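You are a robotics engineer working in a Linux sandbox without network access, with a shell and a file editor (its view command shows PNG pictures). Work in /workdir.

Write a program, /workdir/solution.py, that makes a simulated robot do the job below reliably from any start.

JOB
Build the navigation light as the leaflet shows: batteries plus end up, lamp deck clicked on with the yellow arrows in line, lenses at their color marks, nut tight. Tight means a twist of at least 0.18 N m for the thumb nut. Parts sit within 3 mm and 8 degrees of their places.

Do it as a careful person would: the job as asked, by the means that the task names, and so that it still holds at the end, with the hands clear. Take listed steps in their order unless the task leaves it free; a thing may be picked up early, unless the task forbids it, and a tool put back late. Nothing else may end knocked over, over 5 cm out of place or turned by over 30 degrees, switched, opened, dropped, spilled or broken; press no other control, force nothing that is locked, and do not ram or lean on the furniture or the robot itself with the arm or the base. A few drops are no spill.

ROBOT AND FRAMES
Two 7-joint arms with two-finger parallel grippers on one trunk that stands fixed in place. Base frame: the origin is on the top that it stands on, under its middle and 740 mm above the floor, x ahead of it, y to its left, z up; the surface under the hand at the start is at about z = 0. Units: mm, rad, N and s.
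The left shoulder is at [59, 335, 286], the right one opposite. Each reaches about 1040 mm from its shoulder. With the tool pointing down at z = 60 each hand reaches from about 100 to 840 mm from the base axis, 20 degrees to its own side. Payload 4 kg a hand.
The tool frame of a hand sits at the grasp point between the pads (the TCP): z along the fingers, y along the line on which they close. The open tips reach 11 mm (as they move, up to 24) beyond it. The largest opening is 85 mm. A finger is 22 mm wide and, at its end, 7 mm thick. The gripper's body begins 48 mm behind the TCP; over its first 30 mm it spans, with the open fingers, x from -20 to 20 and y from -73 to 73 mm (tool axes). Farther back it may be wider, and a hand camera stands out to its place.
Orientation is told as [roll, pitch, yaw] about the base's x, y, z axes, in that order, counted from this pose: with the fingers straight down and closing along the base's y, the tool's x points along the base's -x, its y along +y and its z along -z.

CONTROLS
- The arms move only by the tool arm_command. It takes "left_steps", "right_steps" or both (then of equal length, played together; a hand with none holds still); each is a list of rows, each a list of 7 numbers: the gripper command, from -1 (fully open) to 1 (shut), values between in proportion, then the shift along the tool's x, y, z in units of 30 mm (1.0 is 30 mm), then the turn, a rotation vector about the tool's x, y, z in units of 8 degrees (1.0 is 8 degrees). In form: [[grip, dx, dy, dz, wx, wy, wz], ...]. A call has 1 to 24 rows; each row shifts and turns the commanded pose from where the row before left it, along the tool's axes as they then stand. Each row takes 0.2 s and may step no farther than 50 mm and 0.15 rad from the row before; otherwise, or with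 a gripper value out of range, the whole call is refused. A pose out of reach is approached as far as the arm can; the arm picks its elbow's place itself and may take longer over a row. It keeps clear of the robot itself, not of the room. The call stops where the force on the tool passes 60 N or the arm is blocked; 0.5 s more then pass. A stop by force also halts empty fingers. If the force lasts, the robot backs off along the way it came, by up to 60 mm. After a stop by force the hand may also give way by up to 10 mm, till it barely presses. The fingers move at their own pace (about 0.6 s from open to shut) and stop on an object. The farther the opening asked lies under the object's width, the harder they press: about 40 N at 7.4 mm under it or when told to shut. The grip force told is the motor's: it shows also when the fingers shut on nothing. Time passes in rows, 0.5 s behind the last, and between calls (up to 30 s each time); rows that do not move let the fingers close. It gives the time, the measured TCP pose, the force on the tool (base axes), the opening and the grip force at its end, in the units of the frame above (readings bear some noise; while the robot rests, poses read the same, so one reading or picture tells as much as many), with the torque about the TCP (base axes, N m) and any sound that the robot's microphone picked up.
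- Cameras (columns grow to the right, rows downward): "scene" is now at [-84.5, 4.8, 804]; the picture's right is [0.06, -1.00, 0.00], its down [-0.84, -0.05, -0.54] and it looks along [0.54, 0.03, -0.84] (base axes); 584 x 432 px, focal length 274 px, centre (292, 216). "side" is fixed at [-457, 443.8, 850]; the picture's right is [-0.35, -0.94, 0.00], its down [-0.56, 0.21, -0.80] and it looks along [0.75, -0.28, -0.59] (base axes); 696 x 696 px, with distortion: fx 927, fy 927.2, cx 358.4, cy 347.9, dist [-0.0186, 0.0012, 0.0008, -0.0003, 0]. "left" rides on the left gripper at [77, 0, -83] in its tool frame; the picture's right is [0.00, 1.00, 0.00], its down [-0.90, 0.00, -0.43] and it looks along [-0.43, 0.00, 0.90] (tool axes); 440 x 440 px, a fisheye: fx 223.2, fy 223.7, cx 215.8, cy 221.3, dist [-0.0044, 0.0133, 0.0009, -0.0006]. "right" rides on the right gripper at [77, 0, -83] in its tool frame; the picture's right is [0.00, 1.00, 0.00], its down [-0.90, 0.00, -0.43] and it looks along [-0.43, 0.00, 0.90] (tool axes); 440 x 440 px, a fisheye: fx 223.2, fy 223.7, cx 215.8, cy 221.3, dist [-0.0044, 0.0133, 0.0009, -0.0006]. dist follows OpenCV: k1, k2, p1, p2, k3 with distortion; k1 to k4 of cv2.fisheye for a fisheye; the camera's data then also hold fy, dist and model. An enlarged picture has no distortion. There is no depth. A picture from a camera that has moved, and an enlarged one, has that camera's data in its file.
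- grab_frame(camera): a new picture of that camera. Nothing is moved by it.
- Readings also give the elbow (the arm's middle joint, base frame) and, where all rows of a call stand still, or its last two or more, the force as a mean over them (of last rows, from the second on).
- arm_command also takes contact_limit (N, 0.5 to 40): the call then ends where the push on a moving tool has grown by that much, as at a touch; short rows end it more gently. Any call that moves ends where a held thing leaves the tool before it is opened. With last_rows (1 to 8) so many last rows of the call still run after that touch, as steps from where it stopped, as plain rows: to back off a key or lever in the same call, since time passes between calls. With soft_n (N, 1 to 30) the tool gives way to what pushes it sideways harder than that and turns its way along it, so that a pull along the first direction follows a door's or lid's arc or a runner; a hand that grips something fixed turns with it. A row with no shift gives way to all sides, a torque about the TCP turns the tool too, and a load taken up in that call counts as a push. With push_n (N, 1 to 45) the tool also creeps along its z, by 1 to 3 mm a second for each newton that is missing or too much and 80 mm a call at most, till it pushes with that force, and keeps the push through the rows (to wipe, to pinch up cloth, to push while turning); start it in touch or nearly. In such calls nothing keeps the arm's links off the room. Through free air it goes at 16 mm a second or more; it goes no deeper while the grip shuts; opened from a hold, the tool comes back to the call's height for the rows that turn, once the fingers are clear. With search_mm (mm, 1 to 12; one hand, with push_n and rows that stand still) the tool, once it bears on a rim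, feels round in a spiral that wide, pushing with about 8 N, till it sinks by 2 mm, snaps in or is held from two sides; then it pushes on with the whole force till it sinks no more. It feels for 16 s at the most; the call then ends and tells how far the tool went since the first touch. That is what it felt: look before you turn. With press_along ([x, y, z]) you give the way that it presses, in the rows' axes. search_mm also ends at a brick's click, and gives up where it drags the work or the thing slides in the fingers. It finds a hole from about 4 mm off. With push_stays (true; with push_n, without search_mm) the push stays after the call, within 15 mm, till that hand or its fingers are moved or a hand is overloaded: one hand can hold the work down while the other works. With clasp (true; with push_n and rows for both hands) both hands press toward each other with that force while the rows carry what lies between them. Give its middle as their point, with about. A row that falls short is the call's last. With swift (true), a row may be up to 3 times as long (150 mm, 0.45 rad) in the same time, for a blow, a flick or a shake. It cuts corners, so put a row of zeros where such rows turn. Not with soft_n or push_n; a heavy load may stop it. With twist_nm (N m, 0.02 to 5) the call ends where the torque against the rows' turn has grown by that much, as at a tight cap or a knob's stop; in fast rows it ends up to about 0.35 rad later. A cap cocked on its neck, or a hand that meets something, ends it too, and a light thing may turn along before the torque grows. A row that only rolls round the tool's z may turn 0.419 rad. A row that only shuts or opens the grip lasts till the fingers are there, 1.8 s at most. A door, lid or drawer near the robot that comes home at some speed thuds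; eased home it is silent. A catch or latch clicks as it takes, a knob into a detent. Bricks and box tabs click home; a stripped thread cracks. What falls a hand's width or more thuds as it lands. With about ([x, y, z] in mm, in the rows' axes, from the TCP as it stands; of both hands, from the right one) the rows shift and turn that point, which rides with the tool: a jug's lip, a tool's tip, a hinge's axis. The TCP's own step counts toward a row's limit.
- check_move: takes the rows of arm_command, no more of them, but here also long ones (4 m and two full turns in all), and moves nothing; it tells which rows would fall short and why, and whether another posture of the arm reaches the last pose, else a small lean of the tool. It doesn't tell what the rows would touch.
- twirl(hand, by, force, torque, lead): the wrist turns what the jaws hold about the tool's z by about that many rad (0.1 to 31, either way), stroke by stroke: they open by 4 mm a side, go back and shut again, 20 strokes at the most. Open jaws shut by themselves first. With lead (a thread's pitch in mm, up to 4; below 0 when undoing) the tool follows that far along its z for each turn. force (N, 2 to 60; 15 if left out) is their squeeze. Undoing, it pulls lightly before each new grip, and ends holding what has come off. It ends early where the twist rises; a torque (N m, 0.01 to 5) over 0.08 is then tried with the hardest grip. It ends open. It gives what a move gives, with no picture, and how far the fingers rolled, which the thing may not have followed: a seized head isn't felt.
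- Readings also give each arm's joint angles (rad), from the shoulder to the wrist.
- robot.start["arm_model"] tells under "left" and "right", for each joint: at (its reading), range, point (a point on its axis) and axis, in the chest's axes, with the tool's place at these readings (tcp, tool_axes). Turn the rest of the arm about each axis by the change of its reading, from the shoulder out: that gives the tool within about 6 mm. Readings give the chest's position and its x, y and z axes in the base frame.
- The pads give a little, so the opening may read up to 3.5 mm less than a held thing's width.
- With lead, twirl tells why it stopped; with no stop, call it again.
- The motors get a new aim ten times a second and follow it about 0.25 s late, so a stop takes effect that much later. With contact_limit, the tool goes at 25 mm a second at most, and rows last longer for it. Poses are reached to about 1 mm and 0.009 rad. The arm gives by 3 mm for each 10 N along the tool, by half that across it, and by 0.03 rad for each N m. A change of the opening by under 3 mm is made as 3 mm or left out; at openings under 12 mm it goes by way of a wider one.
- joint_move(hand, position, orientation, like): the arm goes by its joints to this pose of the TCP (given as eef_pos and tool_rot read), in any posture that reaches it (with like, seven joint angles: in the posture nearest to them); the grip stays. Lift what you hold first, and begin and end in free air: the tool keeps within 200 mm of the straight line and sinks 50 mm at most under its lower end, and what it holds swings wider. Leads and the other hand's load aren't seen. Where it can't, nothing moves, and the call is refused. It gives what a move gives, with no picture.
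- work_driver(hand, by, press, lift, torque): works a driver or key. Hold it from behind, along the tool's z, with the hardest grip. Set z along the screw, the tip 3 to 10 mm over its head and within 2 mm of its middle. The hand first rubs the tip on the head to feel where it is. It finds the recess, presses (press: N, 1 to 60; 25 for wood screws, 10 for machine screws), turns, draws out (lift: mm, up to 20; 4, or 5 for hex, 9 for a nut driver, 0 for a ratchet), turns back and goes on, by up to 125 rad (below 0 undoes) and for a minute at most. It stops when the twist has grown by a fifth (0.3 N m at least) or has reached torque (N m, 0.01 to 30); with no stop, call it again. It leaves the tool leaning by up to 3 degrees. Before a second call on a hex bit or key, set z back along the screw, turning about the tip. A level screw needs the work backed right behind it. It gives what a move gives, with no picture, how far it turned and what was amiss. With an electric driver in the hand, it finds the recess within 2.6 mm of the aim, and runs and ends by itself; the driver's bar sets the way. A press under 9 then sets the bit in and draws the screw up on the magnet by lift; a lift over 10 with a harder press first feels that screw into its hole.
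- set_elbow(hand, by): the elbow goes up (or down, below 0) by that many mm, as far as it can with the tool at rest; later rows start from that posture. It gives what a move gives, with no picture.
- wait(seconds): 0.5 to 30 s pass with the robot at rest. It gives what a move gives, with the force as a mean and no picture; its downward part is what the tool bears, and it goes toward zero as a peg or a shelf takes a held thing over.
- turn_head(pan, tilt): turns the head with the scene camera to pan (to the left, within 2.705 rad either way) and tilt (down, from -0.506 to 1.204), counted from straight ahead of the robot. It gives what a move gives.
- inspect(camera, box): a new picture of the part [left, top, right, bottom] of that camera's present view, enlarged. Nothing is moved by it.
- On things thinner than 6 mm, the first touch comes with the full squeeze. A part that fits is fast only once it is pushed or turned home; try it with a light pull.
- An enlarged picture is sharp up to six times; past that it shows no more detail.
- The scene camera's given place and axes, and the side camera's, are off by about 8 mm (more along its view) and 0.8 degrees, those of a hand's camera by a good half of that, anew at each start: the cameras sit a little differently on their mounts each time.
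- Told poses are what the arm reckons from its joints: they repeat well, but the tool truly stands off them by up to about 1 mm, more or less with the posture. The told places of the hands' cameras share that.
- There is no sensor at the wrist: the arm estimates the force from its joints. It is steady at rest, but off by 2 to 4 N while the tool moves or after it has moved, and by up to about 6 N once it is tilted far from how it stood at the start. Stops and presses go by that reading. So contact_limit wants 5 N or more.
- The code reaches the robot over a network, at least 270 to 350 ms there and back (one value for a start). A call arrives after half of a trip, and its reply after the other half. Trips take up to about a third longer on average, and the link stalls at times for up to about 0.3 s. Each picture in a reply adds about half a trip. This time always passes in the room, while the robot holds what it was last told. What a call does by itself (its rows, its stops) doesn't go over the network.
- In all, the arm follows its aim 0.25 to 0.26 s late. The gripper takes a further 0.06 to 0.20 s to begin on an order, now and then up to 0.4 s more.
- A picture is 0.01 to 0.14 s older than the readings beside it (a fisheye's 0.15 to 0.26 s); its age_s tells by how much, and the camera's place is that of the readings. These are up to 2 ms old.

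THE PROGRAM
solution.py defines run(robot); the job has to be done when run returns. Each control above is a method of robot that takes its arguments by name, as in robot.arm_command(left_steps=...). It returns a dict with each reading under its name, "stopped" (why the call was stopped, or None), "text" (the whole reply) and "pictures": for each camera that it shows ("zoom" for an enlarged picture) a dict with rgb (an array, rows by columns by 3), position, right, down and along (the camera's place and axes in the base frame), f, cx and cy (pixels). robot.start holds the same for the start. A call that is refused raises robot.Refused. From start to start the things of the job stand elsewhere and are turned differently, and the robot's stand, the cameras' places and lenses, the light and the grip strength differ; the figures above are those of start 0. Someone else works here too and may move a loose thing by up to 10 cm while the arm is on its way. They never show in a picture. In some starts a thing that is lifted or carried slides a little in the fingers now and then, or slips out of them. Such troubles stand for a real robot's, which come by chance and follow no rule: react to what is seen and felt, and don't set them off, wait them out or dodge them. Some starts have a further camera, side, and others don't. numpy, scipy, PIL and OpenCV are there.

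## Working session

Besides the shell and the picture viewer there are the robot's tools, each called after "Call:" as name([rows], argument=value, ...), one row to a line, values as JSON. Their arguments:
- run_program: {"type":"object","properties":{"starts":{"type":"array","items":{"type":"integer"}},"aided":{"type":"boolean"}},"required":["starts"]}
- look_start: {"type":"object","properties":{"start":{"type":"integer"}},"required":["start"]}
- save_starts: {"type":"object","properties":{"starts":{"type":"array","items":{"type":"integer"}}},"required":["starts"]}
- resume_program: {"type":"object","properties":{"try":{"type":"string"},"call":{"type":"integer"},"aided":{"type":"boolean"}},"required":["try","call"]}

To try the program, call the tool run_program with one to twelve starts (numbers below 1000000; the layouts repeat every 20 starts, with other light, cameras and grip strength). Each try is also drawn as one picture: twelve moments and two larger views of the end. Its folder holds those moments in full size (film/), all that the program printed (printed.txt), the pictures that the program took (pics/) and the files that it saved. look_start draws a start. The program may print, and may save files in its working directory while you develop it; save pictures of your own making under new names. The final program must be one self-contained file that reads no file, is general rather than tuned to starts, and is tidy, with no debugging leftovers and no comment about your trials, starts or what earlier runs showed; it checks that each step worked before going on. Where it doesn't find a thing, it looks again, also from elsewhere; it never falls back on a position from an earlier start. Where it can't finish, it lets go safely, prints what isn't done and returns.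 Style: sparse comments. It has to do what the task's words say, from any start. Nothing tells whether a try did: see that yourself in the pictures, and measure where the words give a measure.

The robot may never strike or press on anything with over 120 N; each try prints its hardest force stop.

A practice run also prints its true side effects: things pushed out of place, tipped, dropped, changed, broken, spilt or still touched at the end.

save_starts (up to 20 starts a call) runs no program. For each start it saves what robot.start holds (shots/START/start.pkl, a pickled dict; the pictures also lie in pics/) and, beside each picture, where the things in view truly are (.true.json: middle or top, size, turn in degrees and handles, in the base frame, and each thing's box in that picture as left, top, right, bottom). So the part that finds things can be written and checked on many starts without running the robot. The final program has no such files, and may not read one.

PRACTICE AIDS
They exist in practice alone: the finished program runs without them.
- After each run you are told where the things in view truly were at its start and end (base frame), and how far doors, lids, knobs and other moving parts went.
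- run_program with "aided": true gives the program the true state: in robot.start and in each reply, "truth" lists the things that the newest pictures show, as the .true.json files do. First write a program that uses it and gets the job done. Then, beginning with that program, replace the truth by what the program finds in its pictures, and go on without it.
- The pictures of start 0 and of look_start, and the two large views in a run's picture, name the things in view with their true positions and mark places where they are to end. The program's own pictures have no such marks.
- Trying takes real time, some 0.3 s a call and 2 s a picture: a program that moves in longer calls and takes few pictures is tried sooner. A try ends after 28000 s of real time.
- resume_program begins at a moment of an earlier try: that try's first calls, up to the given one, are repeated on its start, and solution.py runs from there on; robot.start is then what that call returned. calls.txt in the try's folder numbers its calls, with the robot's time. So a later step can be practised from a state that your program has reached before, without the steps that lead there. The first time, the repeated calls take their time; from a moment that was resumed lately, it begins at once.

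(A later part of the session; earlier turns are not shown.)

```bash
cd /workdir; cat src/d_vision.py src/e_rig.py
```

```text
# ---------------------------------------------------------------- seeing

ON_TABLE = np.array([30, 30, 0.02, 1e-4, 1e-4, 0.5])


def camera_pose(frame):
    pose = shift(*frame["position"])
    pose[:3, :3] = Rotation.from_matrix(np.array([frame["right"], frame["down"], frame["along"]]).T).as_matrix()
    return pose


def ramp(value, start, end):
    return np.clip((value - start) / (end - start), 0, 1)


def chroma(rgb):
    """Red and blue against green, and their blend that is the same in sun and shade."""
    logs = np.log(cv2.GaussianBlur(rgb.astype(np.float32), (0, 0), 0.9) + 3)
    red, blue = logs[..., 0] - logs[..., 1], logs[..., 2] - logs[..., 1]
    return red, blue, 0.5 * red + 0.85 * blue


def table_tint(rgb):
    """The chroma of the green table top, which shows the camera's colour cast."""
    red, blue, blend = chroma(rgb)
    lit = (rgb[..., 1] > 45) & (rgb[..., 1] < 235)
    counts, bins = np.histogram(blend[lit], 60, (-0.3, 0.06))
    counts = np.convolve(counts, np.hanning(9), "same")
    peaks = np.flatnonzero((counts >= np.roll(counts, 1)) & (counts >= np.roll(counts, -1)) & (counts >= 0.3 * counts.max()))
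    table = lit & (np.abs(blend - bins[peaks[0]]) < 0.025)
    return np.median(red[table]), np.median(blue[table])


class View:
    """A pinhole picture, with the share that each colour has in each pixel."""

    def __init__(self, frame, mount, tint, bodies=()):
        self.told, self.mount, self.bodies = camera_pose(frame), mount, list(bodies)
        self.f, self.middle = frame["f"], np.array([frame["cx"], frame["cy"]]) - 0.5
        self.rgb = frame["rgb"]  # dbg
        r, g, b = np.moveaxis(cv2.GaussianBlur(frame["rgb"].astype(np.float32), (0, 0), 0.8), 2, 0)
        self.size = np.array(g.shape[::-1])
        self.features = np.dstack([(r + 2 * g + b) / 4, 1.5 * (r - g), 1.5 * (b - g)])
        red, blue, _ = chroma(frame["rgb"])
        red, blue = red - tint[0], blue - tint[1]
        blend, hue, depth = 0.5 * red + 0.85 * blue, np.arctan2(blue, red) / DEG, np.hypot(red, blue)

        def band(low, high, least):
            return ramp(hue, low - 3, low + 3) * ramp(hue, high + 3, high - 3) * ramp(depth, 0.75 * least, 1.25 * least)

        share = {"red": band(-18, 16, 0.4), "orange": band(-50, -20, 0.58), "yellow": band(-105, -55, 0.3),
                 "green": band(-172, -132, 0.3), "blue": band(122, 168, 0.22),
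                 "wood": band(-56, -24, 0.25) * ramp(depth, 0.75, 0.55)}
        pale = 1 - np.clip(sum(share.values()), 0, 1)
        grey = pale * np.maximum(ramp(blend, 0.035, 0.07), ramp(g, 22, 14)) * ramp(depth, 0.4, 0.3)
        table = pale * (1 - grey) * ramp(blend, -0.14, -0.08) * ramp(depth, 0.35, 0.25)
        around = [cv2.blur(image, (91, 91)) for image in (table * g + 0.02 * np.median(g), table + 0.02)]
        light = g * around[1] / np.maximum(around[0], 1e-3)
        share.update(table=table, grey=grey, steel=grey, hand=grey, mirror=grey + table, dark=grey * ramp(light, 1.5, 1.1),
                     white=grey * ramp(light, 0.5, 0.85))
        share["led"] = np.minimum(grey + share["yellow"] + share["wood"] + pale * ramp(red, 0.06, 0.12) * ramp(light, 1.05, 1.25), 1)
        share["cell"] = share["blue"] + share["yellow"]
        self.share = np.array([share[colour] for colour in COLOURS], np.float32)

    @property
    def pose(self):
        return self.told @ self.mount

    def project(self, points):
        local = apply(inverse(self.pose), points)
        return self.f * local[..., :2] / np.maximum(local[..., 2:], 1) + self.middle

    def rays(self, pixels):
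        return unit(np.insert((pixels - self.middle) / self.f, 2, 1, axis=-1) @ self.pose[:3, :3].T)

    def ground(self, pixel, height):
        ray = self.rays(np.array(pixel, float))
        return self.pose[:3, 3] + ray * (height - self.pose[2, 3]) / min(ray[2], -0.05)

    def scale(self, point):
        """Pixels per mm at this point."""
        return self.f / max(apply(inverse(self.pose), point)[2], 1)

    def shows(self, pixels, margin=1):
        return np.all((pixels >= margin) & (pixels < self.size - 1 - margin), axis=-1)

    def colour(self, colours, pixels):
        u, v = np.moveaxis(np.clip(np.rint(pixels), 0, self.size - 1).astype(int), -1, 0)
        return self.share[colours, v, u]

    def cover(self, shape, pose, others=()):
        """A grid of pixels over a part, with the colour that it gives each (0 beside it, -1 where it is hidden)."""
        hull = self.project(apply(pose, shape.hull))
        stride = max(np.sqrt(np.prod(np.ptp(hull, axis=0))) / 28, 1)
        low, high = np.maximum(hull.min(0) - 4 * stride, -stride), np.minimum(hull.max(0) + 4 * stride, self.size)
        pixels = np.dstack(np.meshgrid(*[np.arange(a, max(a + 1, b), stride) for a, b in zip(low, high)]))
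        eye, rays = self.pose[:3, 3], self.rays(pixels.reshape(-1, 2))
        depth, colours = cast([(shape.shown(pose), pose)], eye, rays)
        limit = np.minimum(depth, np.linalg.norm(apply(pose, shape.centre) - eye))
        colours[cast(self.bodies + list(others), eye, rays)[0] < limit - 0.3] = -1
        return pixels, colours.reshape(pixels.shape[:2])

    def likeness(self, pixels, colours, moves=np.zeros(2)):
        """How well a cover, moved by so many pixels, matches the picture: its own colours, and the table's round it."""
        colours = np.where(self.shows(pixels), colours, -1)
        inside = colours > 0
        halo = (cv2.dilate(inside.astype(np.uint8), np.ones((7, 7), np.uint8)) > 0) & (colours == 0)
        weights = np.bincount(colours[inside])[colours[inside]] ** -0.5
        own = self.colour(colours[inside], pixels[inside] + moves[..., None, :]) @ weights / max(weights.sum(), 4)
        return own, self.colour(0, pixels[halo] + moves[..., None, :]).sum(-1) / max(halo.sum(), 10)

    def edges(self, solids, pose, others, reach):
        """Model edge points, their normals in the picture, and how far and how clearly an edge is seen beside each."""
        eye = self.pose[:3, 3]
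        rows = np.vstack([solid.edges(apply(inverse(pose), eye)) for solid in solids])
        points = apply(pose, rows[:, :3])
        pixels = self.project(points)
        along = self.project(points + 0.1 * rows[:, 3:] @ pose[:3, :3].T) - pixels
        normals = unit(along)[:, ::-1] * (1, -1)
        scale = self.scale(points.mean(0))
        probes = self.rays(pixels + np.array([0, -2.0, 2.0])[:, None, None] * normals).reshape(-1, 3)
        own, own_colour = cast([(solids, pose)], eye, probes)
        rest, rest_colour = cast(self.bodies + list(others), eye, probes)
        distance = np.linalg.norm(points - eye, axis=1)
        seen = self.shows(pixels, 3) & (own.reshape(3, -1)[0] > distance - 0.5) & (rest.reshape(3, -1).min(0) > distance - 1)
        _, before, after = np.where(own < rest, own_colour, rest_colour).reshape(3, -1)[:, seen, None]
        points, pixels, normals = points[seen], pixels[seen], normals[seen]
        length = np.minimum(np.linalg.norm(along[seen], axis=1) / (0.07 * scale), 1)
        if len(points) == 0:
            return points, normals, length, length, length
        reach = np.clip(reach * scale, 1.5, 45)
        steps = np.arange(-int(2 * reach) - 2, int(2 * reach) + 3) / 2
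        path = pixels[:, None] + steps[:, None] * normals[:, None]
        profile = sum(cv2.remap(self.features, (path + side * normals[:, None, ::-1] * (1, -1)).astype(np.float32), None,
                                cv2.INTER_LINEAR, borderMode=cv2.BORDER_REPLICATE) for side in (-1.5, 0, 1.5)) / 3
        slope = np.linalg.norm(profile[:, 2:] - profile[:, :-2], axis=2)
        path, steps, aside = path[:, 2:-2], steps[2:-2], 2.2 * normals[:, None]
        change = (self.colour(before, path - aside) - self.colour(before, path + aside)
                  + self.colour(after, path + aside) - self.colour(after, path - aside))
        greys = [COLOURS.index(colour) for colour in ("dark", "steel", "mirror", "hand")]
        plain = (before == after) | (np.isin(before, greys) & np.isin(after, greys))
        inner = 0.5 * np.maximum(self.colour(before, path - aside) * self.colour(after, path + aside), 0.2)
        peak = (slope[:, 1:-1] >= slope[:, :-2]) & (slope[:, 1:-1] >= slope[:, 2:])
        strength = peak * np.where(plain, inner, 0.1 + 0.9 * ramp(change, 0.1, 0.9)) * slope[:, 1:-1] / (slope[:, 1:-1] + 5)
        row, best = np.arange(len(points)), np.argmax(strength * np.exp(-0.5 * (steps / reach) ** 2), axis=1)
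        low, mid, high = (slope[row, best + k] for k in range(3))
        offset = steps[best] + 0.25 * np.clip((low - high) / np.minimum(low - 2 * mid + high, -1e-3), -1, 1)
        return points, normals, offset, strength[row, best] * length, np.where(plain[:, 0], 0.4, 0.8) * length


def twist(vector):
    return shift(*vector[:3]) @ turn(*vector[3:])


def fit(solids, pose, views, spread=ON_TABLE, reach=4.0, others=(), frame=None, mount_spread=None):
    """Moves a part onto its edges in the views; gives the pose and the share of the edges that are found there.

    It may shift and turn along the axes of frame, by about spread. With mount_spread the views' camera is set right too.
    """
    frame = shift(*pose[:3, 3]) if frame is None else frame
    start, mount, moves = inverse(frame) @ pose, views[0].mount, np.zeros(12)
    prior = np.diag(np.r_[spread, np.full(6, 1e-6) if mount_spread is None else mount_spread] ** -2.0)
    quality = 0.0
    for reach in [r for r in (12, 8, 5.5, 4, 2.7, 1.8, 1.2, 0.8, 0.6) if r <= reach]:
        rows, misses, weights, found, wanted = [], [], [], 0.0, 1e-6
        for view in views:
            points, normals, offsets, strengths, ideal = view.edges(solids, pose, others, reach)
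            seen = apply(inverse(view.pose), points)
            pull = np.c_[normals, -(normals * seen[:, :2]).sum(1) / seen[:, 2]]
            on_part = pull @ view.pose[:3, :3].T @ frame[:3, :3]
            arms = apply(inverse(frame), points) - moves[:3]
            rows.append(np.c_[on_part, np.cross(arms, on_part), -pull, -np.cross(seen, pull)])
            misses.append(offsets * seen[:, 2] / view.f)
            blur = 0.25 + 0.6 * seen[:, 2] / view.f
            weights.append(strengths / blur ** 2 / 4)
            found += (strengths * (np.abs(misses[-1]) < 1.3 * blur)).sum()
            wanted += ideal.sum()
        rows, misses, weights = np.vstack(rows), np.concatenate(misses), np.concatenate(weights)
        step, quality = np.zeros(12), found / wanted
        for _ in range(4):
            trust = weights / (1 + ((misses - rows @ step) / (0.3 * reach)) ** 2)
            step = np.linalg.solve(rows.T @ (trust[:, None] * rows) + prior, rows.T @ (trust * misses) - prior @ moves)
        moves += step
        pose = frame @ twist(moves[:6]) @ start
        if mount_spread is not None:
            for view in views:
                view.mount = mount @ twist(moves[6:])
    return pose, quality


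def patches(view, shape):
    """Pixels at which a part of this shape may have its middle."""
    if shape.key == "dark":
        room = cv2.distanceTransform(cv2.medianBlur((view.share[0] < 0.5).astype(np.uint8), 5), cv2.DIST_L2, 5)
        room = cv2.GaussianBlur(room, (0, 0), 2)
        dark = cv2.blur(view.share[COLOURS.index("dark")], (25, 25)) > 0.3
        middles = np.argwhere((room >= cv2.dilate(room, np.ones((15, 15)))) & (room > 8) & dark)[:, ::-1]
        areas = np.pi * room[middles[:, 1], middles[:, 0]] ** 2
    else:
        mask = (view.share[COLOURS.index(shape.key)] > 0.5).astype(np.uint8)
        mask = cv2.medianBlur(cv2.morphologyEx(mask, cv2.MORPH_CLOSE, np.ones((3, 3))), 3)
        _, _, stats, middles = cv2.connectedComponentsWithStats(mask)
        middles, areas = middles[1:], stats[1:, 4]
    kept = []
    for middle, area in zip(middles[areas > 15], areas[areas > 15]):
        place, eye = view.ground(middle, 15), view.pose[:3, 3]
        if shape.area[0] < area / view.scale(place) ** 2 < shape.area[1] and np.hypot(*place[:2]) < 1100:
            if cast(view.bodies, eye, view.rays(middle)[None])[0] > np.linalg.norm(place - eye):
                kept.append(middle)
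    return kept[:12]


def rate(view, shape, pose, quality, others=()):
    """A score up to 1 for a fitted part, from its colours, the table round it and its edges."""
    inside, halo = view.likeness(*view.cover(shape, pose, others))
    return shape.ease * inside * (0.3 + 0.7 * halo) * min(0.2 + 1.2 * quality, 1)


def detect(view, shape, anyhow=False, others=()):
    """Parts of a shape on the table, as (score, pose). With anyhow, also those that do not stand as they should."""
    found = []
    rests = shape.rests if anyhow or shape is DECK else shape.rests[:1]
    keys = [COLOURS.index(colour) for colour in ("blue", "yellow")] if shape is BATTERY else range(1, len(COLOURS))
    nearby = np.mgrid[-2:3, -2:3].reshape(2, -1).T * min(0.12 * shape.size, 5)
    for middle in patches(view, shape):
        guesses = []
        for rest in rests:
            height = apply(rest, shape.centre)[2]
            for yaw in circle(shape.turns if abs(rest[2, 2]) > 0.9 else 24):
                pose = shift(*view.ground(middle, height)[:2]) @ turn(z=yaw) @ rest
                pixels, colours = view.cover(shape, pose, others)
                if np.isin(colours, keys).any():
                    moves = middle - pixels[np.isin(colours, keys)].mean(0) + nearby * view.scale(pose[:3, 3])
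                    inside, halo = view.likeness(pixels, colours, moves)
                    scores = inside * (0.3 + 0.7 * halo)
                    move = view.ground(middle + moves[np.argmax(scores)], height) - view.ground(middle, height)
                    guesses.append((scores.max(), shift(*move) @ pose))
        best = (0, None)
        for likeness, pose in sorted(guesses, key=lambda guess: -guess[0])[:4]:
            if likeness > 0.3 and best[0] < 0.85:
                pose, quality = fit(shape.shown(pose), pose, [view], reach=5.5, others=others, frame=shift(*apply(pose, shape.centre)))
                if view.shows(view.project(apply(pose, shape.hull))).mean() > 0.75:
                    best = max(best, (rate(view, shape, pose, quality, others), pose), key=lambda guess: guess[0])
        if best[0] > 0.3:
            found.append(best)
    return found


def find_leaflet(view):
    """The leaflet's pose, from its three darkest drawings, its blank paper and the table before it; or None."""
    def face(places):
        return np.array([(-0.453 * up, across, 0.892 * up) for across, up in places])

    drawings = [face([(y + dy, up + du) for dy, du in polar(r, circle(6))])
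                for y, up, r in ((101, 47, 23), (-101, 35, 15), (-152, 225, 20))]
    paper = face([(y, up) for y in (-195, -150, -50, 0, 45, 160, 195) for up in (12, 45, 78)] + [(130, 285), (195, 285)])
    table = np.array([(12, y, 0) for y in np.linspace(-200, 200, 9)] + [(-12, -225, 0), (-12, 225, 0)])
    grey = view.share[COLOURS.index("grey")]
    light = view.features[..., 0] / np.maximum(cv2.blur(view.features[..., 0], (25, 25)), 1)

    def score(pose):
        def at(image, points):
            u, v = np.clip(np.rint(view.project(apply(pose, points))), 0, view.size - 1).astype(int).T
            return image[v, u]
        dark = np.prod([ramp(at(light, points), 0.95, 0.6).mean() + 0.1 for points in drawings]) ** (1 / 3)
        return dark * (at(grey, paper) * ramp(at(light, paper), 0.8, 1)).mean() * at(view.share[0], table).mean()

    _, _, stats, middles = cv2.connectedComponentsWithStats(((light < 0.7) & (grey > 0.5)).astype(np.uint8))
    discs = [view.ground(middle, 42) for middle, area in zip(middles, stats[:, 4]) if 40 < area < 1500]
    poses = [shift(*disc[:2]) @ turn(z=yaw) @ shift(21, -101) for disc in discs if np.hypot(*disc[:2]) < 1100 for yaw in circle(72)]
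    pose = max(poses, key=score, default=np.eye(4))
    for step in (8, 4, 2):
        pose = max((pose @ shift(x, y) @ turn(z=yaw / 300) for x in (0, -step, step) for y in (0, -step, step)
                    for yaw in (0, -step, step)), key=score)
    return pose if score(pose) > 0.4 else None

# ---------------------------------------------------------------- moving and looking

PARK = np.array([0, -0.1, 0, 1.15, 0, 1.3, 0])
LENS = shift(77, 0, -83) @ turn(y=-0.445) @ turn(z=np.pi / 2)


class Plan:
    def __init__(self, hand, index, cost, postures):
        self.hand, self.index, self.cost, self.postures = hand, index, cost, postures


class Rig:
    """The robot: its readings, its cameras and moves that keep clear of the room and the parts."""

    def __init__(self, robot):
        self.robot = robot
        self.state = dict(robot.start)
        chest = np.array(self.state["chest position"])
        self.arms = {hand: Arm(self.state["arm_model"][hand], chest) for hand in HANDS}
        self.room = Room()
        self.parts = []
        self.aim = {hand: self.pose(hand) for hand in HANDS}
        self.opening = {hand: 85.0 for hand in HANDS}
        self.frames = dict(robot.start["pictures"])
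        self.mounts = {camera: np.eye(4) for camera in HANDS + ("scene",)}
        self.tints = {}

    def call(self, control, **arguments):
        try:
            reply = getattr(self.robot, control)(**arguments)
        except self.robot.Refused as refusal:
            note("REFUSED", control, refusal)  # dbg
            raise Setback(f"{control} was refused: {refusal}")
        self.state.update(reply)
        note_call(self, control, arguments, reply)  # dbg
        return reply

    def pose(self, hand):
        pose = shift(*self.state[hand + "_eef_pos"])
        pose[:3, :3] = Rotation.from_euler("xyz", self.state[hand + "_tool_rot"]).as_matrix()
        return pose @ DOWN

    def joints(self, hand):
        return np.array(self.state[hand + "_joint angles"])

    def width(self, hand):
        return self.state[hand + "_grip_width"]

    def force(self, hand):
        return np.array(self.state[hand + "_ft_force"])

    def held(self, hand):
        return next((part for part in self.parts if part.hand == hand), None)

    def rows(self, hand, rows, **options):
        """Plays rows of (shift, turn) in the tool's axes."""
        grip = float(np.clip(1 - self.opening[hand] / 42.5, -1, 1))
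        steps = [[grip, *(row[:3] / 30).tolist(), *(row[3:] / (8 * DEG)).tolist()] for row in np.array(rows, float)]
        for first in range(0, len(steps), 24):
            reply = self.call("arm_command", **{hand + "_steps": steps[first:first + 24]}, **options)
            if reply["stopped"]:
                break
        for row in np.array(rows, float):
            self.aim[hand] = self.aim[hand] @ shift(*row[:3]) @ turn(*row[3:])
        distance, angle = difference(self.aim[hand], self.pose(hand))
        if reply["stopped"] or "push_n" in options or distance > 4 or angle > 0.04:
            self.aim[hand] = self.pose(hand)
        return reply

    def glide(self, hand, goal, step=30.0, **options):
        """Moves in a straight line; tells whether nothing stopped it."""
        rest = inverse(self.aim[hand]) @ goal
        spin = Rotation.from_matrix(rest[:3, :3]).as_rotvec()
        count = int(max(np.linalg.norm(rest[:3, 3]) / step, np.linalg.norm(spin) / 0.1)) + 1
        rows = [np.r_[rest[:3, 3] / count @ turn(*spin * i / count)[:3, :3], spin / count] for i in range(count)]
        return not self.rows(hand, rows, **options)["stopped"]

    def grip(self, hand, opening):
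        self.opening[hand] = opening
        self.rows(hand, [np.zeros(6)])
        return self.width(hand)

    def rest(self):
        self.call("wait", seconds=0.5)

    def body(self, hand, opening=None):
        part = self.held(hand)
        if opening is None:
            opening = self.width(hand)
        if part is None:
            return hand_balls(opening)
        return np.vstack([hand_balls(opening), part.balls(part.in_hand)])

    def gap(self, hand, q, body, skip=(), other=None):
        """The clearance of each posture. The other arm is taken as it stands, or as given."""
        centres, radii = self.arms[hand].balls(q, body)
        far = OTHER[hand]
        far_q = self.joints(far) if other is None else other
        far_centres, far_radii = self.arms[far].balls(far_q[None], hand_balls(self.width(far)))
        fixed = np.vstack([self.room.trunk, self.arms[far].column, np.c_[far_centres[0], far_radii]])
        column = self.arms[hand].column
        gaps = [ball_gap(centres, radii, fixed[:, :3], fixed[:, 3]),
                ball_gap(centres[:, 14:], radii[14:], column[:, :3], column[:, 3]),
                ball_gap(centres[:, 21:], radii[21:], centres[:, :8], radii[:8]),
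                self.room.gap(centres[:, 2:], radii[2:]) - 5,
                ((centres[..., 2] - radii) * np.where(radii > 12, 2, 30))[:, :16 + len(hand_balls(0))].min(1)]
        things = [part.balls() for part in self.parts if part.pose is not None and not part.hand and part not in skip]
        if things:
            things = np.vstack(things)
            gaps.append(2 * ball_gap(centres[:, 14:], radii[14:], things[:, :3], things[:, 3]))
        return np.min(gaps, axis=0)

    def plans(self, hand, tracks, costs=0.0, opening=None, skip=(), other=None):
        """Rates tracks, which are equally long lists of tool poses; gives the feasible ones, the best first."""
        arm, tracks = self.arms[hand], np.array(tracks)
        costs = np.broadcast_to(costs, len(tracks))
        body = self.body(hand, opening)
        if other is None:
            other = self.joints(OTHER[hand]) if self.held(OTHER[hand]) else PARK
        found = []
        for swivel in (0.0, 0.7, -0.7):
            extra = costs + 1.5 * abs(swivel)
            index = np.flatnonzero(extra < min([plan.cost for plan in found], default=np.inf))
            q, postures, worst = None, np.zeros(tracks.shape[:2] + (7,)), np.zeros(len(tracks))
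            for k in reversed(range(tracks.shape[1])):
                if len(index) == 0:
                    break
                before = arm.seed(tracks[index, k], swivel) if q is None else q
                after, slack = arm.solve(tracks[index, k], before)
                good = slack > 0.04
                if q is not None:
                    good &= np.abs(after - before).max(1) < 2
                index, q, slack = index[good], after[good], slack[good]
                gap = np.concatenate([self.gap(hand, q[i:i + 64], body, skip, other) for i in range(0, len(q), 64)] or [[]])
                postures[index, k] = q
                worst[index] = np.maximum(worst[index], 2 * np.maximum(1 - slack / 0.25, 0) ** 2
                                          + 3 * np.maximum(1 - gap / 30, 0) ** 2)
                index, q = index[gap > 0], q[gap > 0]
            for i in index:
                way = 0.2 * np.abs(postures[i, 0] - self.joints(hand)).max()
                found.append(Plan(hand, i, extra[i] + worst[i] + way, postures[i]))
        return sorted(found, key=lambda plan: plan.cost)

    def passable(self, hand, start, end, skip):
        q = start + np.linspace(0, 1, int(np.abs(end - start).max() / 0.04) + 3)[:, None] * (end - start)
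        tcp = self.arms[hand].chain(q)[2][:, :3, 3]
        line = tcp[-1] - tcp[0]
        along = np.clip((tcp - tcp[0]) @ line / max(line @ line, 1), 0, 1)
        if np.linalg.norm(tcp - tcp[0] - along[:, None] * line, axis=1).max() > 170:
            return False
        if tcp[:, 2].min() < min(tcp[0, 2], tcp[-1, 2]) - 35:
            return False
        gap = self.gap(hand, q, self.body(hand), skip)
        away = np.linalg.norm(tcp[:, None] - tcp[[0, -1]], axis=2)
        return bool(np.all(gap >= np.minimum(20, (gap[[0, -1]] - 3 + 0.1 * away).min(1))))

    def route(self, hand, goal, skip):
        arm, start = self.arms[hand], self.joints(hand)
        if self.passable(hand, start, goal, skip):
            return [goal]
        stops = []
        for q in (start, goal, (start + goal) / 2):
            pose = arm.chain(q[None])[2][0]
            moved = np.array([shift(x, y, z) @ pose for x, y in ((0, 0), (70, 0), (-70, 0), (0, 70), (0, -70))
                              for z in (0, 60, 140, 260) if x or y or z])
            raised, slack = arm.solve(moved, np.tile(q, (len(moved), 1)))
            stops += list(raised[slack > 0.04])
            stops += [np.r_[swing, PARK[1:6], q[6]] for swing in (0, q[0] / 2, q[0])]
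        stops = np.array(stops)
        nodes = np.vstack([start, goal, stops[self.gap(hand, stops, self.body(hand), skip) > 8]])
        length = np.abs(nodes[:, None] - nodes).max(2) + 0.4
        checked = set()
        for _ in range(400):
            cost, after = length[:, 1].copy(), np.ones(len(nodes), int)
            cost[1] = 0
            for _ in range(4):
                after, cost = np.argmin(length + cost, 1), np.r_[(length + cost).min(1)]
                cost[1] = 0
            if not np.isfinite(cost[0]):
                break
            path = [0]
            while path[-1] != 1 and len(path) < 8:
                path.append(after[path[-1]])
            for a, b in zip(path, path[1:]):
                if (a, b) not in checked and not self.passable(hand, nodes[a], nodes[b], skip):
                    length[a, b] = length[b, a] = np.inf
                    break
                checked.add((a, b))
            else:
                return list(nodes[path[1:]])
        raise Setback(f"the {hand} arm finds no clear way")

    def travel(self, hand, goal, skip=()):
        """Goes to a posture by the joints."""
        for q in self.route(hand, goal, skip):
            pose = self.arms[hand].chain(q[None])[2][0]
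            angles = Rotation.from_matrix((pose @ DOWN)[:3, :3]).as_euler("xyz")
            reply = self.call("joint_move", hand=hand, position=pose[:3, 3].tolist(), orientation=angles.tolist(),
                              like=q.tolist())
            self.aim[hand] = self.pose(hand)
            if reply["stopped"] or difference(pose, self.pose(hand))[0] > 10:
                raise Setback(f"the {hand} arm was stopped on its way")

    def park(self, hand):
        now = self.joints(hand)
        if np.abs(now - PARK)[:6].max() > 0.15:
            self.travel(hand, np.r_[PARK[:6], np.clip(now[6], -2.0, 2.0)])

    def start(self, plan, skip=()):
        """Goes to the first pose of a plan, with the other arm out of the way unless it is at work."""
        if not self.held(OTHER[plan.hand]):
            self.park(OTHER[plan.hand])
        self.travel(plan.hand, plan.postures[0], skip)

    def picture(self, camera, centre, reach):
        """An enlarged picture of what lies within reach of centre."""
        frame = self.frames[camera]
        height, width = frame["rgb"].shape[:2]
        told = camera_pose(frame) if camera == "scene" else self.pose(camera) @ LENS
        x, y, z = apply(inverse(told @ self.mounts[camera]), centre)
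        distance = np.linalg.norm([x, y, z])
        scale = 1 / z if camera == "scene" else np.arctan2(np.hypot(x, y), z) / max(np.hypot(x, y), 1e-6)
        half = np.clip(frame["f"] * np.arctan(reach / distance), height / 12 + 1, 0.36 * height)
        half = np.array([half * width / height, half])
        middle = np.clip(frame["f"] * scale * np.array([x, y]) + (frame["cx"], frame["cy"]), half, (width, height) - half)
        reply = self.call("inspect", camera=camera, box=[int(v) for v in np.r_[middle - half, middle + half]])
        return self.view(camera, reply["pictures"]["zoom"])

    def view(self, camera, frame):
        if camera not in self.tints:
            self.tints[camera] = table_tint(frame["rgb"])
        bodies = [(TRUNK, np.eye(4))]
        if self.room.leaflet is not None:
            bodies.append((LEAFLET, self.room.leaflet @ turn(x=np.pi / 2)))
        if camera in HANDS:
            bodies.append((finger_solids(self.width(camera)), self.pose(camera)))
        view = View(frame, self.mounts[camera], self.tints[camera], bodies)
        view.tag = f"{CALLS[0]:03d}_{camera}"  # dbg
        return view
```

```bash
cd /workdir; cat src/f_bench.py src/g_hands.py
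```

```text
# ---------------------------------------------------------------- keeping track of the parts

MOUNT_SPREAD = np.array([5, 5, 5, 0.012, 0.012, 0.012])


class Part:
    """A thing on the table; in a hand it has in_hand, and once it is built in, its seat on the base."""

    def __init__(self, shape):
        self.shape, self.name = shape, shape.name
        self.pose = self.hand = self.in_hand = self.seat = None

    @property
    def middle(self):
        return apply(self.pose, self.shape.centre)

    @property
    def body(self):
        return self.shape.shown(self.pose), self.pose

    def balls(self, pose=None):
        return np.c_[apply(self.pose if pose is None else pose, self.shape.balls[:, :3]), self.shape.balls[:, 3]]


class Bench(Rig):
    """The robot with its map of the table."""

    def __init__(self, robot):
        super().__init__(robot)
        self.parts = [Part(shape) for shape in SHAPES for _ in range(shape.count)]
        self.base = self.part(BASE)

    def part(self, shape):
        return next(part for part in self.parts if part.shape is shape)

    def light(self):
        return [self.base] + [part for part in self.parts if part.seat is not None]

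    def put_light(self, pose):
        for part in self.light():
            part.pose = pose if part is self.base else pose @ part.seat

    def bodies(self, view, but, within=130):
        """The parts that may hide, or stand behind, the one that is looked at."""
        return [part.body for part in self.parts if part is not but and part.pose is not None
                and np.linalg.norm(part.middle - but.middle) < within and (part.hand or part in self.light())]

    def take_stock(self, views, lost=None):
        """Enters in the map what the views show; gives the parts that were seen."""
        shapes = {part.shape for part in self.parts if not part.hand and part.seat is None} - {BASE if len(self.light()) > 1 else None}
        found = [(score, shape, pose, view) for view in views for shape in SHAPES if shape in shapes
                 for score, pose in detect(view, shape, lost is not None and shape is lost.shape)]
        seen, fixed = [], [part for part in self.parts if part.hand or (part in self.light() and BASE not in shapes)]
        for score, shape, pose, view in sorted(found, key=lambda item: -item[0]):
            eye, middle = view.pose[:3, 3], apply(pose, shape.centre)
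            free = [part for part in self.parts if part.shape is shape and part not in seen + fixed]
            outside = np.any(middle[:2] < self.room.low) or np.any(middle[:2] > self.room.high)
            if not free or score < (0.6 if outside else 0.47):
                continue
            rays = unit(apply(pose, shape.hull[::5]) * 0.7 + middle * 0.3 - eye)
            if np.isfinite(cast([part.body for part in seen + fixed], eye, rays)[0]).mean() > 0.55 or any(
                    np.linalg.norm((part.middle - middle)[:2]) < 0.4 * (part.shape.size + shape.size) for part in seen + fixed):
                continue

            def doubt(part):
                if part.pose is None:
                    return 45
                distance = np.linalg.norm(part.middle - middle)
                return distance if distance < 45 or (distance < 130 and view.shows(view.project(part.middle))) else 200 + distance

            part = min(free, key=doubt)
            if doubt(part) < 200 or score > 0.62:
                note(f"   seen {shape.name} {score:.2f} {P4(pose)} was {P4(part.pose)}") if doubt(part) > 6 else 0  # dbg
                part.pose = pose
                seen.append(part)
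                self.room.admit(middle)
        show(views[len(views) // 4], seen, "stock")  # dbg
        return seen

    def survey(self, lost=None):
        """Looks over the table from the head."""
        for hand in HANDS:
            self.park(hand)
        self.call("turn_head", pan=0.0, tilt=1.1)
        self.frames["scene"] = self.call("grab_frame", camera="scene")["pictures"]["scene"]
        self.picture("scene", (330, 0, 0), 250) if "scene" not in self.tints else None
        if self.room.leaflet is None:
            self.room.leaflet = find_leaflet(self.view("scene", self.frames["scene"]))
            note("leaflet", P4(self.room.leaflet))  # dbg
        return self.take_stock([self.picture("scene", (x, y, 0), 235) for x in (170, 540) for y in (-330, 0, 330)], lost)

    def vantage(self, hand, point, height, yaws=circle(12), leans=(0, 25 * DEG), aside=50):
        """Plans for looking down at a point."""
        options = [(yaw, side, lean) for yaw in yaws for lean in leans for side in (circle(4) if lean else [0])]
        tracks = [[shift(*point) @ turn(z=yaw + side) @ turn(y=lean) @ turn(z=-side) @ DOWN @ shift(-aside, 0, -height)]
                  for yaw, side, lean in options]
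        return self.plans(hand, tracks, np.array([1.5 * (lean - leans[0]) ** 2 / 0.19 for _, _, lean in options]))

    def look_down(self, point, height, hands=HANDS):
        """Brings a hand's camera over a point; gives that hand, or None."""
        for plan in sorted((plan for hand in hands for plan in self.vantage(hand, point, height)[:2]),
                           key=lambda plan: plan.cost + self.idle(plan.hand)):
            try:
                self.start(plan)
            except Setback:
                continue
            return plan.hand
        return None

    def idle(self, hand):
        return 0.8 * (np.abs(self.joints(OTHER[hand]) - PARK)[:6].max() > 0.15)

    def search(self, part, near=None):
        """Looks for a part: near its last place, then from the head, then all over the table."""
        note("search", part.name, near)  # dbg
        part.pose = None
        places = [(x, y, 0) for x in (250, 480, 680, 90) for y in (400, -400, 140, -140)]
        for place in [near] * (near is not None) + [None] + places:
            if place is None:
                self.survey(part)
            else:
                hand = self.look_down(np.r_[place[:2], 0], 210)
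                if hand:
                    self.take_stock([self.picture(hand, np.r_[place[:2], 0], 240)], part)
            if part.pose is not None:
                return
        raise Setback(f"the {part.name} is nowhere to be seen")

    def measure(self, part, view, least=0.5):
        """Refines the place of a part that rests on the table; tells whether the view shows it."""
        shape, others = part.shape, self.bodies(view, part)
        pose, quality = fit(shape.shown(part.pose), part.pose, [view], reach=2.7, others=others, frame=shift(*part.middle))
        best = (rate(view, shape, pose, quality, others), pose)
        if best[0] < 0.72:
            best = max([best] + [found for found in detect(view, shape, True, others)
                                 if np.linalg.norm(apply(found[1], shape.centre) - part.middle) < 30], key=lambda found: found[0])
        note(f"   measure {part.name} {best[0]:.2f} q{quality:.2f} {P4(best[1])} was {P4(part.pose)} {TRUE(self, part)}")  # dbg
        if best[0] > least:
            part.pose = best[1]
        show(view, [part], "measure", others)  # dbg
        return best[0] > least

    def calibrate(self, hand):
        """Finds how the camera sits on its hand, from several views of the bare base."""
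        views = []
        for yaw, lean, height, aside in ((0, 0, 190, 50), (80, 30, 110, 50), (170, 0, 60, 60), (260, 30, 110, 50), (310, 0, 150, 130)):
            yaws = (yaw + np.array([0, -25, 25, -50, 50])) * DEG
            plans = self.vantage(hand, self.base.middle, height, yaws, (lean * DEG, (lean + 20) * DEG), aside)
            if not plans:
                continue
            self.start(plans[0])
            if not views:
                self.take_stock([self.picture(hand, self.base.middle, 200)])
            view = self.picture(hand, self.base.middle, 68)
            if self.measure(self.base, view):
                views.append(view)
                pose = self.base.pose if len(views) == 1 else pose
        if len(views) < 3:
            return False
        pose, quality = fit(BASE.solids, pose, views, reach=12, mount_spread=MOUNT_SPREAD)
        misses = [difference(fit(BASE.solids, pose, [view], reach=2.7)[0], pose)[0] for view in views]
        note(f"calibrated {hand} q{quality:.2f} {P4(pose)} {np.round(misses, 2)} {views[0].mount[:3, 3]} {Rotation.from_matrix(views[0].mount[:3, :3]).as_rotvec() * 1000}")  # dbg
        for view in views: self.base.pose = pose; show(view, [self.base], "cal")  # dbg
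        if quality < 0.4 or max(misses) > 1.5:
            return False
        self.mounts[hand], self.base.pose = views[0].mount, pose
        return True


# ---------------------------------------------------------------- picking up and putting down

STANDOFF = 85
TIGHT = np.array([0.5, 0.3, 0.5, 0.006, 0.02, 0.015])
LOOSE = np.array([5, 0.4, 5, 0.01, 0.2, 0.1])


class Grasp:
    """The tool's pose on a part: fingertips at a level, closing along y of place, leaning about their lower corner."""

    def __init__(self, level, width, lean=0, flip=False, cost=0.0, edge=7.0, place=np.eye(4)):
        self.width, self.opening, self.cost = width, min(width + 18, 84), cost + abs(lean) / 25
        corner = place @ shift(edge, 0, level + 3.5) @ turn(y=lean * DEG) @ shift(-7)
        self.pose = corner @ DOWN @ shift(z=3.5 - tip_reach(width)) @ turn(z=np.pi * flip)


def leaning(level, width, leans, **more):
    return [Grasp(level, width, lean, flip, **more) for lean in leans for flip in (False, True)]


def wall(bearing, side):
    return turn(z=bearing * DEG) @ shift(24.85) @ turn(z=side * np.pi / 2)


def building_grasps(shape):
    """The grasps in which a part is built in."""
    if shape is DECK:
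        return [Grasp(50.8, 9, cost=0.4 * (1 + np.cos(spin)), place=turn(z=spin)) for spin in circle(18)]
    if shape in LENSES:
        return [Grasp(24, 5.5, cost=abs(bearing) / 25, place=wall(bearing, side)) for bearing in (0, -20, 20) for side in (-1, 1)]
    return [Grasp(*{BASE: (23, 50), BATTERY: (36.5, 14), SEAL: (1.2, 61), LAMP: (7, 17.5), LID: (7.8, 21), NUT: (5.5, 25.5)}[shape])]


def shifting_grasps(shape):
    """The grasps in which a part is moved or turned over on the table."""
    if shape in LENSES:
        return (building_grasps(shape) + [grasp for side in (-1, 1) for grasp in leaning(20, 5.5, (18, 35), place=wall(0, side))])
    return {BASE: leaning(23, 50, (0, 15, 30)),
            BATTERY: leaning(30, 14, (0, 18, 33, 45)) + leaning(12, 14, (135,), edge=-7),
            SEAL: leaning(1.2, 61, (0, 14, 28), edge=5),
            DECK: leaning(51, 9, (0, 20)) + leaning(10, 61, (30, 42, 54, 66, 90), edge=-2),
            LAMP: leaning(2, 17.5, (0, 20, 35, 45)),
            LID: leaning(7.8, 21, (0, 15, 30), edge=5),
            NUT: leaning(2, 25.5, (0, 20, 35, 45))}[shape]


class Move:
    """A way to take a part with one hand and bring it to a goal."""

    def __init__(self, hand, grasp, tool, pick, goal, cost):
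        self.hand, self.grasp, self.tool, self.pick, self.goal, self.cost = hand, grasp, tool, pick, goal, cost


class Hands(Bench):
    """Takes parts from the table and sets them down."""

    def spins(self, part, pose, built):
        """The poses that are as good as this one."""
        if part.shape in LENSES or (part.shape is DECK and built) or part.shape is BASE and built:
            return [pose]
        return [pose @ turn(z=heading(pose[2, :2]) * (tilt(pose) > 0.5) + spin) for spin in circle(18)]

    def rise(self, part, pose):
        """How far a part is lifted to pass over the others."""
        tops = [apply(other.pose, other.shape.hull)[:, 2].max() for other in self.parts if other.pose is not None and other is not part]
        return max(max(tops) + 22 - apply(pose, part.shape.hull)[:, 2].min(), 25)

    def reachable(self, hand, tools, track, costs, opening, skip):
        usable = [i for i, tool in enumerate(tools) if tool[2, 2] < -0.25 and abs(tool[2, 1]) < 0.56]
        if not usable:
            return []
        costs = np.broadcast_to(costs, len(tools))[usable] + [3 * tools[i][2, 1] ** 2 for i in usable]
        plans = self.plans(hand, [track(tools[i]) for i in usable], costs, opening, skip)
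        for plan in plans:
            plan.index = usable[plan.index]
        return plans

    def picks(self, hand, part, grasps, built):
        """The best way to each grasp, as {grasp: (tool pose, plan)}."""
        best, rise = {}, self.rise(part, part.pose)
        for opening in {grasp.opening for grasp in grasps}:
            options = [(grasp, pose @ grasp.pose) for grasp in grasps if grasp.opening == opening
                       for pose in self.spins(part, part.pose, built)]
            for plan in self.reachable(hand, [tool for _, tool in options],
                                       lambda tool: [tool @ shift(z=-STANDOFF), tool @ shift(z=-30), tool, shift(z=rise) @ tool],
                                       [grasp.cost for grasp, _ in options], opening, [part]):
                best.setdefault(options[plan.index][0], (options[plan.index][1], plan))
        return best

    def landings(self, hand, part, options, built, costs=0.0):
        """Plans for options of (goal of the part, tool's pose on the part)."""
        rise, aside = self.rise(part, options[0][0]) if not built else self.entry(part) + 22, part.shape.size

        def track(tool):
            if built:
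                return [shift(z=rise) @ tool @ shift(-aside), shift(z=rise) @ tool, tool]
            return [shift(z=rise) @ tool, tool, tool @ shift(z=-60)]

        return self.reachable(hand, [goal @ on_part for goal, on_part in options], track, costs,
                              min(self.width(hand) if part.hand else 20, 70) + 12, [part] + self.light() * built)

    def best_move(self, part, grasps, goals, built, hands=HANDS, picks=None):
        moves = []
        for hand in hands:
            ways = picks[hand] if picks else self.picks(hand, part, grasps, built)
            options = [(pose, grasp, goal) for grasp in ways for goal in goals for pose in self.spins(part, goal, built)]
            if options:
                costs = [ways[grasp][1].cost + self.idle(hand) for _, grasp, _ in options]
                for plan in self.landings(hand, part, [(pose, grasp.pose) for pose, grasp, _ in options], built, costs)[:1]:
                    _, grasp, goal = options[plan.index]
                    moves.append(Move(hand, grasp, *ways[grasp], goal, plan.cost))
        return min(moves, key=lambda move: move.cost, default=None)

    def free_spots(self, part):
        """Places with room round them that both arms reach well, the best first."""
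        spots = np.array([(x, y, 0) for x in range(220, 560, 20) for y in range(-300, 301, 20)], float)
        balls = np.vstack([other.balls() for other in self.parts if other.pose is not None and other is not part])
        room = (np.linalg.norm(spots[:, None, :2] - balls[:, :2], axis=2) - balls[:, 3]).min(1) - part.shape.size
        room = np.minimum(room, self.room.gap(spots[:, None] + (0, 0, 60), np.zeros(1)) - 90)
        merit = np.minimum(room, 70) - 0.12 * np.linalg.norm(spots - (340, 0, 0), axis=1)
        kept = []
        for i in np.argsort(-merit):
            if room[i] > 12 and all(np.linalg.norm(spots[i] - spot) > 70 for spot in kept):
                kept.append(spots[i])
        return kept[:6]

    def shifting_move(self, part):
        """A move that leaves the part upright, or nearer to it, on a free spot."""
        picks = {hand: self.picks(hand, part, shifting_grasps(part.shape), False) for hand in HANDS}
        for rest in sorted(part.shape.rests, key=tilt):
            if tilt(rest) > tilt(part.pose) + 0.3:
                break
            moves = []
            for k, spot in enumerate(self.free_spots(part)):
                turns = circle(12) if part.shape in LENSES or tilt(rest) > 0.5 else [0]
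                move = self.best_move(part, None, [shift(*spot) @ turn(z=yaw) @ rest for yaw in turns], False, picks=picks)
                if move:
                    moves.append((move.cost + 0.4 * k, k, move))
                    if len(moves) == 2:
                        break
            if moves:
                return min(moves)[2]
        return None

    def pick(self, part, choose):
        """Looks at a part and takes it, by the move that choose gives."""
        looked = None
        for _ in range(7):
            if part.pose is None:
                self.search(part)
            move = choose()
            if move is None:
                raise Setback(f"no hand reaches the {part.name}")
            hand, standoff = move.hand, move.tool @ shift(z=-STANDOFF)
            note(f"pick {part.name} {hand} cost {move.cost:.2f} tool {P4(move.tool @ DOWN)} goal {P4(move.goal)}")  # dbg
            self.opening[hand] = move.grasp.opening
            distance, angle = difference(standoff, self.pose(hand))
            if distance < 45 and angle < 0.5 and np.abs(move.pick.postures[0] - self.joints(hand)).max() < 0.6:
                self.glide(hand, standoff)
            else:
                self.start(move.pick)
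                self.grip(hand, move.grasp.opening)
            planned, last = part.pose, part.middle
            if looked != hand:
                before = {other: other.pose for other in self.parts}
                if part not in self.take_stock([self.picture(hand, part.middle, 170)], part if tilt(part.pose) > 0.3 else None):
                    if not self.measure(part, self.picture(hand, part.middle, part.shape.size + 25)):
                        self.search(part, last)
                        continue
                looked = hand
                if any(other.pose is not None and (pose is None or np.linalg.norm((other.pose - pose)[:3, 3]) > 12)
                       for other, pose in before.items()):
                    continue
            if not self.measure(part, self.picture(hand, part.middle, part.shape.size + 14)):
                looked = None
                continue
            on_part = inverse(planned) @ move.tool
            tool = self.nearest(part, part.pose, planned, part.shape is DECK and move.grasp.width < 20) @ on_part
            distance, angle = difference(tool, move.tool)
            if distance < 14 and angle < 0.3:
                self.take(part, hand, tool, move.grasp)
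                return move
        raise Setback(f"the {part.name} does not keep its place")

    def nearest(self, part, pose, like, built):
        """Of the poses that are as good as this one, the one that is turned most like another."""
        if len(self.spins(part, pose, built)) == 1:
            return pose
        relative = pose[:3, :3].T @ like[:3, :3]
        return pose @ turn(z=np.arctan2(relative[1, 0] - relative[0, 1], relative[0, 0] + relative[1, 1]))

    def approach(self, hand, goal, back=12.0, **options):
        """Moves to a pose along the tool's z, making up for what the arm lags sideways."""
        if not self.glide(hand, goal @ shift(z=-back), step=18):
            return False
        lag = (inverse(goal) @ self.pose(hand))[:2, 3]
        return self.glide(hand, goal @ shift(*-np.clip(lag, -1, 1)), step=5, **options)

    def take(self, part, hand, tool, grasp):
        if not self.approach(hand, tool, 32, contact_limit=9):
            self.glide(hand, self.pose(hand) @ shift(z=-STANDOFF))
            raise Setback(f"the fingers met something over the {part.name}")
        width = self.grip(hand, self.squeeze(part, grasp))
        if abs(width - grasp.width + 0.7) > 3.5:
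            self.grip(hand, grasp.opening)
            self.glide(hand, self.aim[hand] @ shift(z=-STANDOFF))
            raise Setback(f"the fingers missed the {part.name}")
        part.hand, part.in_hand, part.width = hand, inverse(self.pose(hand)) @ part.pose, width
        off_centre = (inverse(self.pose(hand)) @ tool)[1, 3]
        part.in_hand = shift(y=-off_centre) @ part.in_hand
        self.glide(hand, shift(z=self.rise(part, part.pose)) @ self.aim[hand], step=20)
        self.feel(part)

    def squeeze(self, part, grasp):
        return grasp.width - 3 if part.shape is SEAL else 0.0

    def feel(self, part):
        """Makes sure that a part is still between the fingers."""
        hand = part.hand
        part.pose = self.pose(hand) @ part.in_hand
        if self.width(hand) < part.width - 2.5:
            part.hand, part.pose = None, shift(*part.middle[:2]) @ part.shape.rests[0]
            raise Setback(f"the {part.name} slipped out of the hand")

    def check_grip(self, part, view):
        """Measures how a part sits in the fingers."""
        self.feel(part)
        hand, shape = part.hand, part.shape
        tool, others = self.pose(hand), self.bodies(view, part)
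        frame = tool @ shift(z=tip_reach(self.width(hand)) - 6)
        pose, quality = fit(shape.shown(part.pose), part.pose, [view], TIGHT, 1.2, others, frame)
        loose, loose_quality = fit(shape.shown(part.pose), part.pose, [view], LOOSE, 5.5, others, frame)
        note(f"   grip {part.name} q{quality:.2f} {REL(frame, part.pose, pose)} loose q{loose_quality:.2f} {REL(frame, part.pose, loose)} {TRUE(self, part)}")  # dbg
        if loose_quality > quality + 0.1:
            pose, quality = loose, loose_quality
        part.pose, part.in_hand = pose, inverse(tool) @ pose
        show(view, [part], "grip", others)  # dbg
        return quality

    def carry(self, part, goal, built):
        """Brings a held part over its goal."""
        hand = part.hand
        options = [(pose, inverse(part.in_hand)) for pose in self.spins(part, goal, built)]
        part.hand = None
        plans = self.landings(hand, part, options, built)
        part.hand = hand
        if not plans:
            raise Setback(f"the {part.name} cannot be brought to its place")
        self.start(plans[0])
        self.feel(part)

    def release(self, part, back=60.0):
        hand = part.hand
        self.grip(hand, min(part.width + (9 if part.shape in LENSES else 14), 85))
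        part.hand, part.pose = None, self.pose(hand) @ part.in_hand
        self.glide(hand, self.aim[hand] @ shift(z=-back), step=15)

    def set_down(self, part, goal):
        hand = part.hand
        self.carry(part, goal, False)
        self.check_grip(part, self.picture(hand, part.middle, part.shape.size + 14))
        goal = self.nearest(part, goal, part.pose, False)
        tool = goal @ inverse(part.in_hand)
        self.glide(hand, shift(z=10) @ tool, step=18)
        self.glide(hand, shift(z=-0.5) @ tool, step=3, contact_limit=6)
        self.feel(part)
        self.release(part)
        part.pose = goal
```

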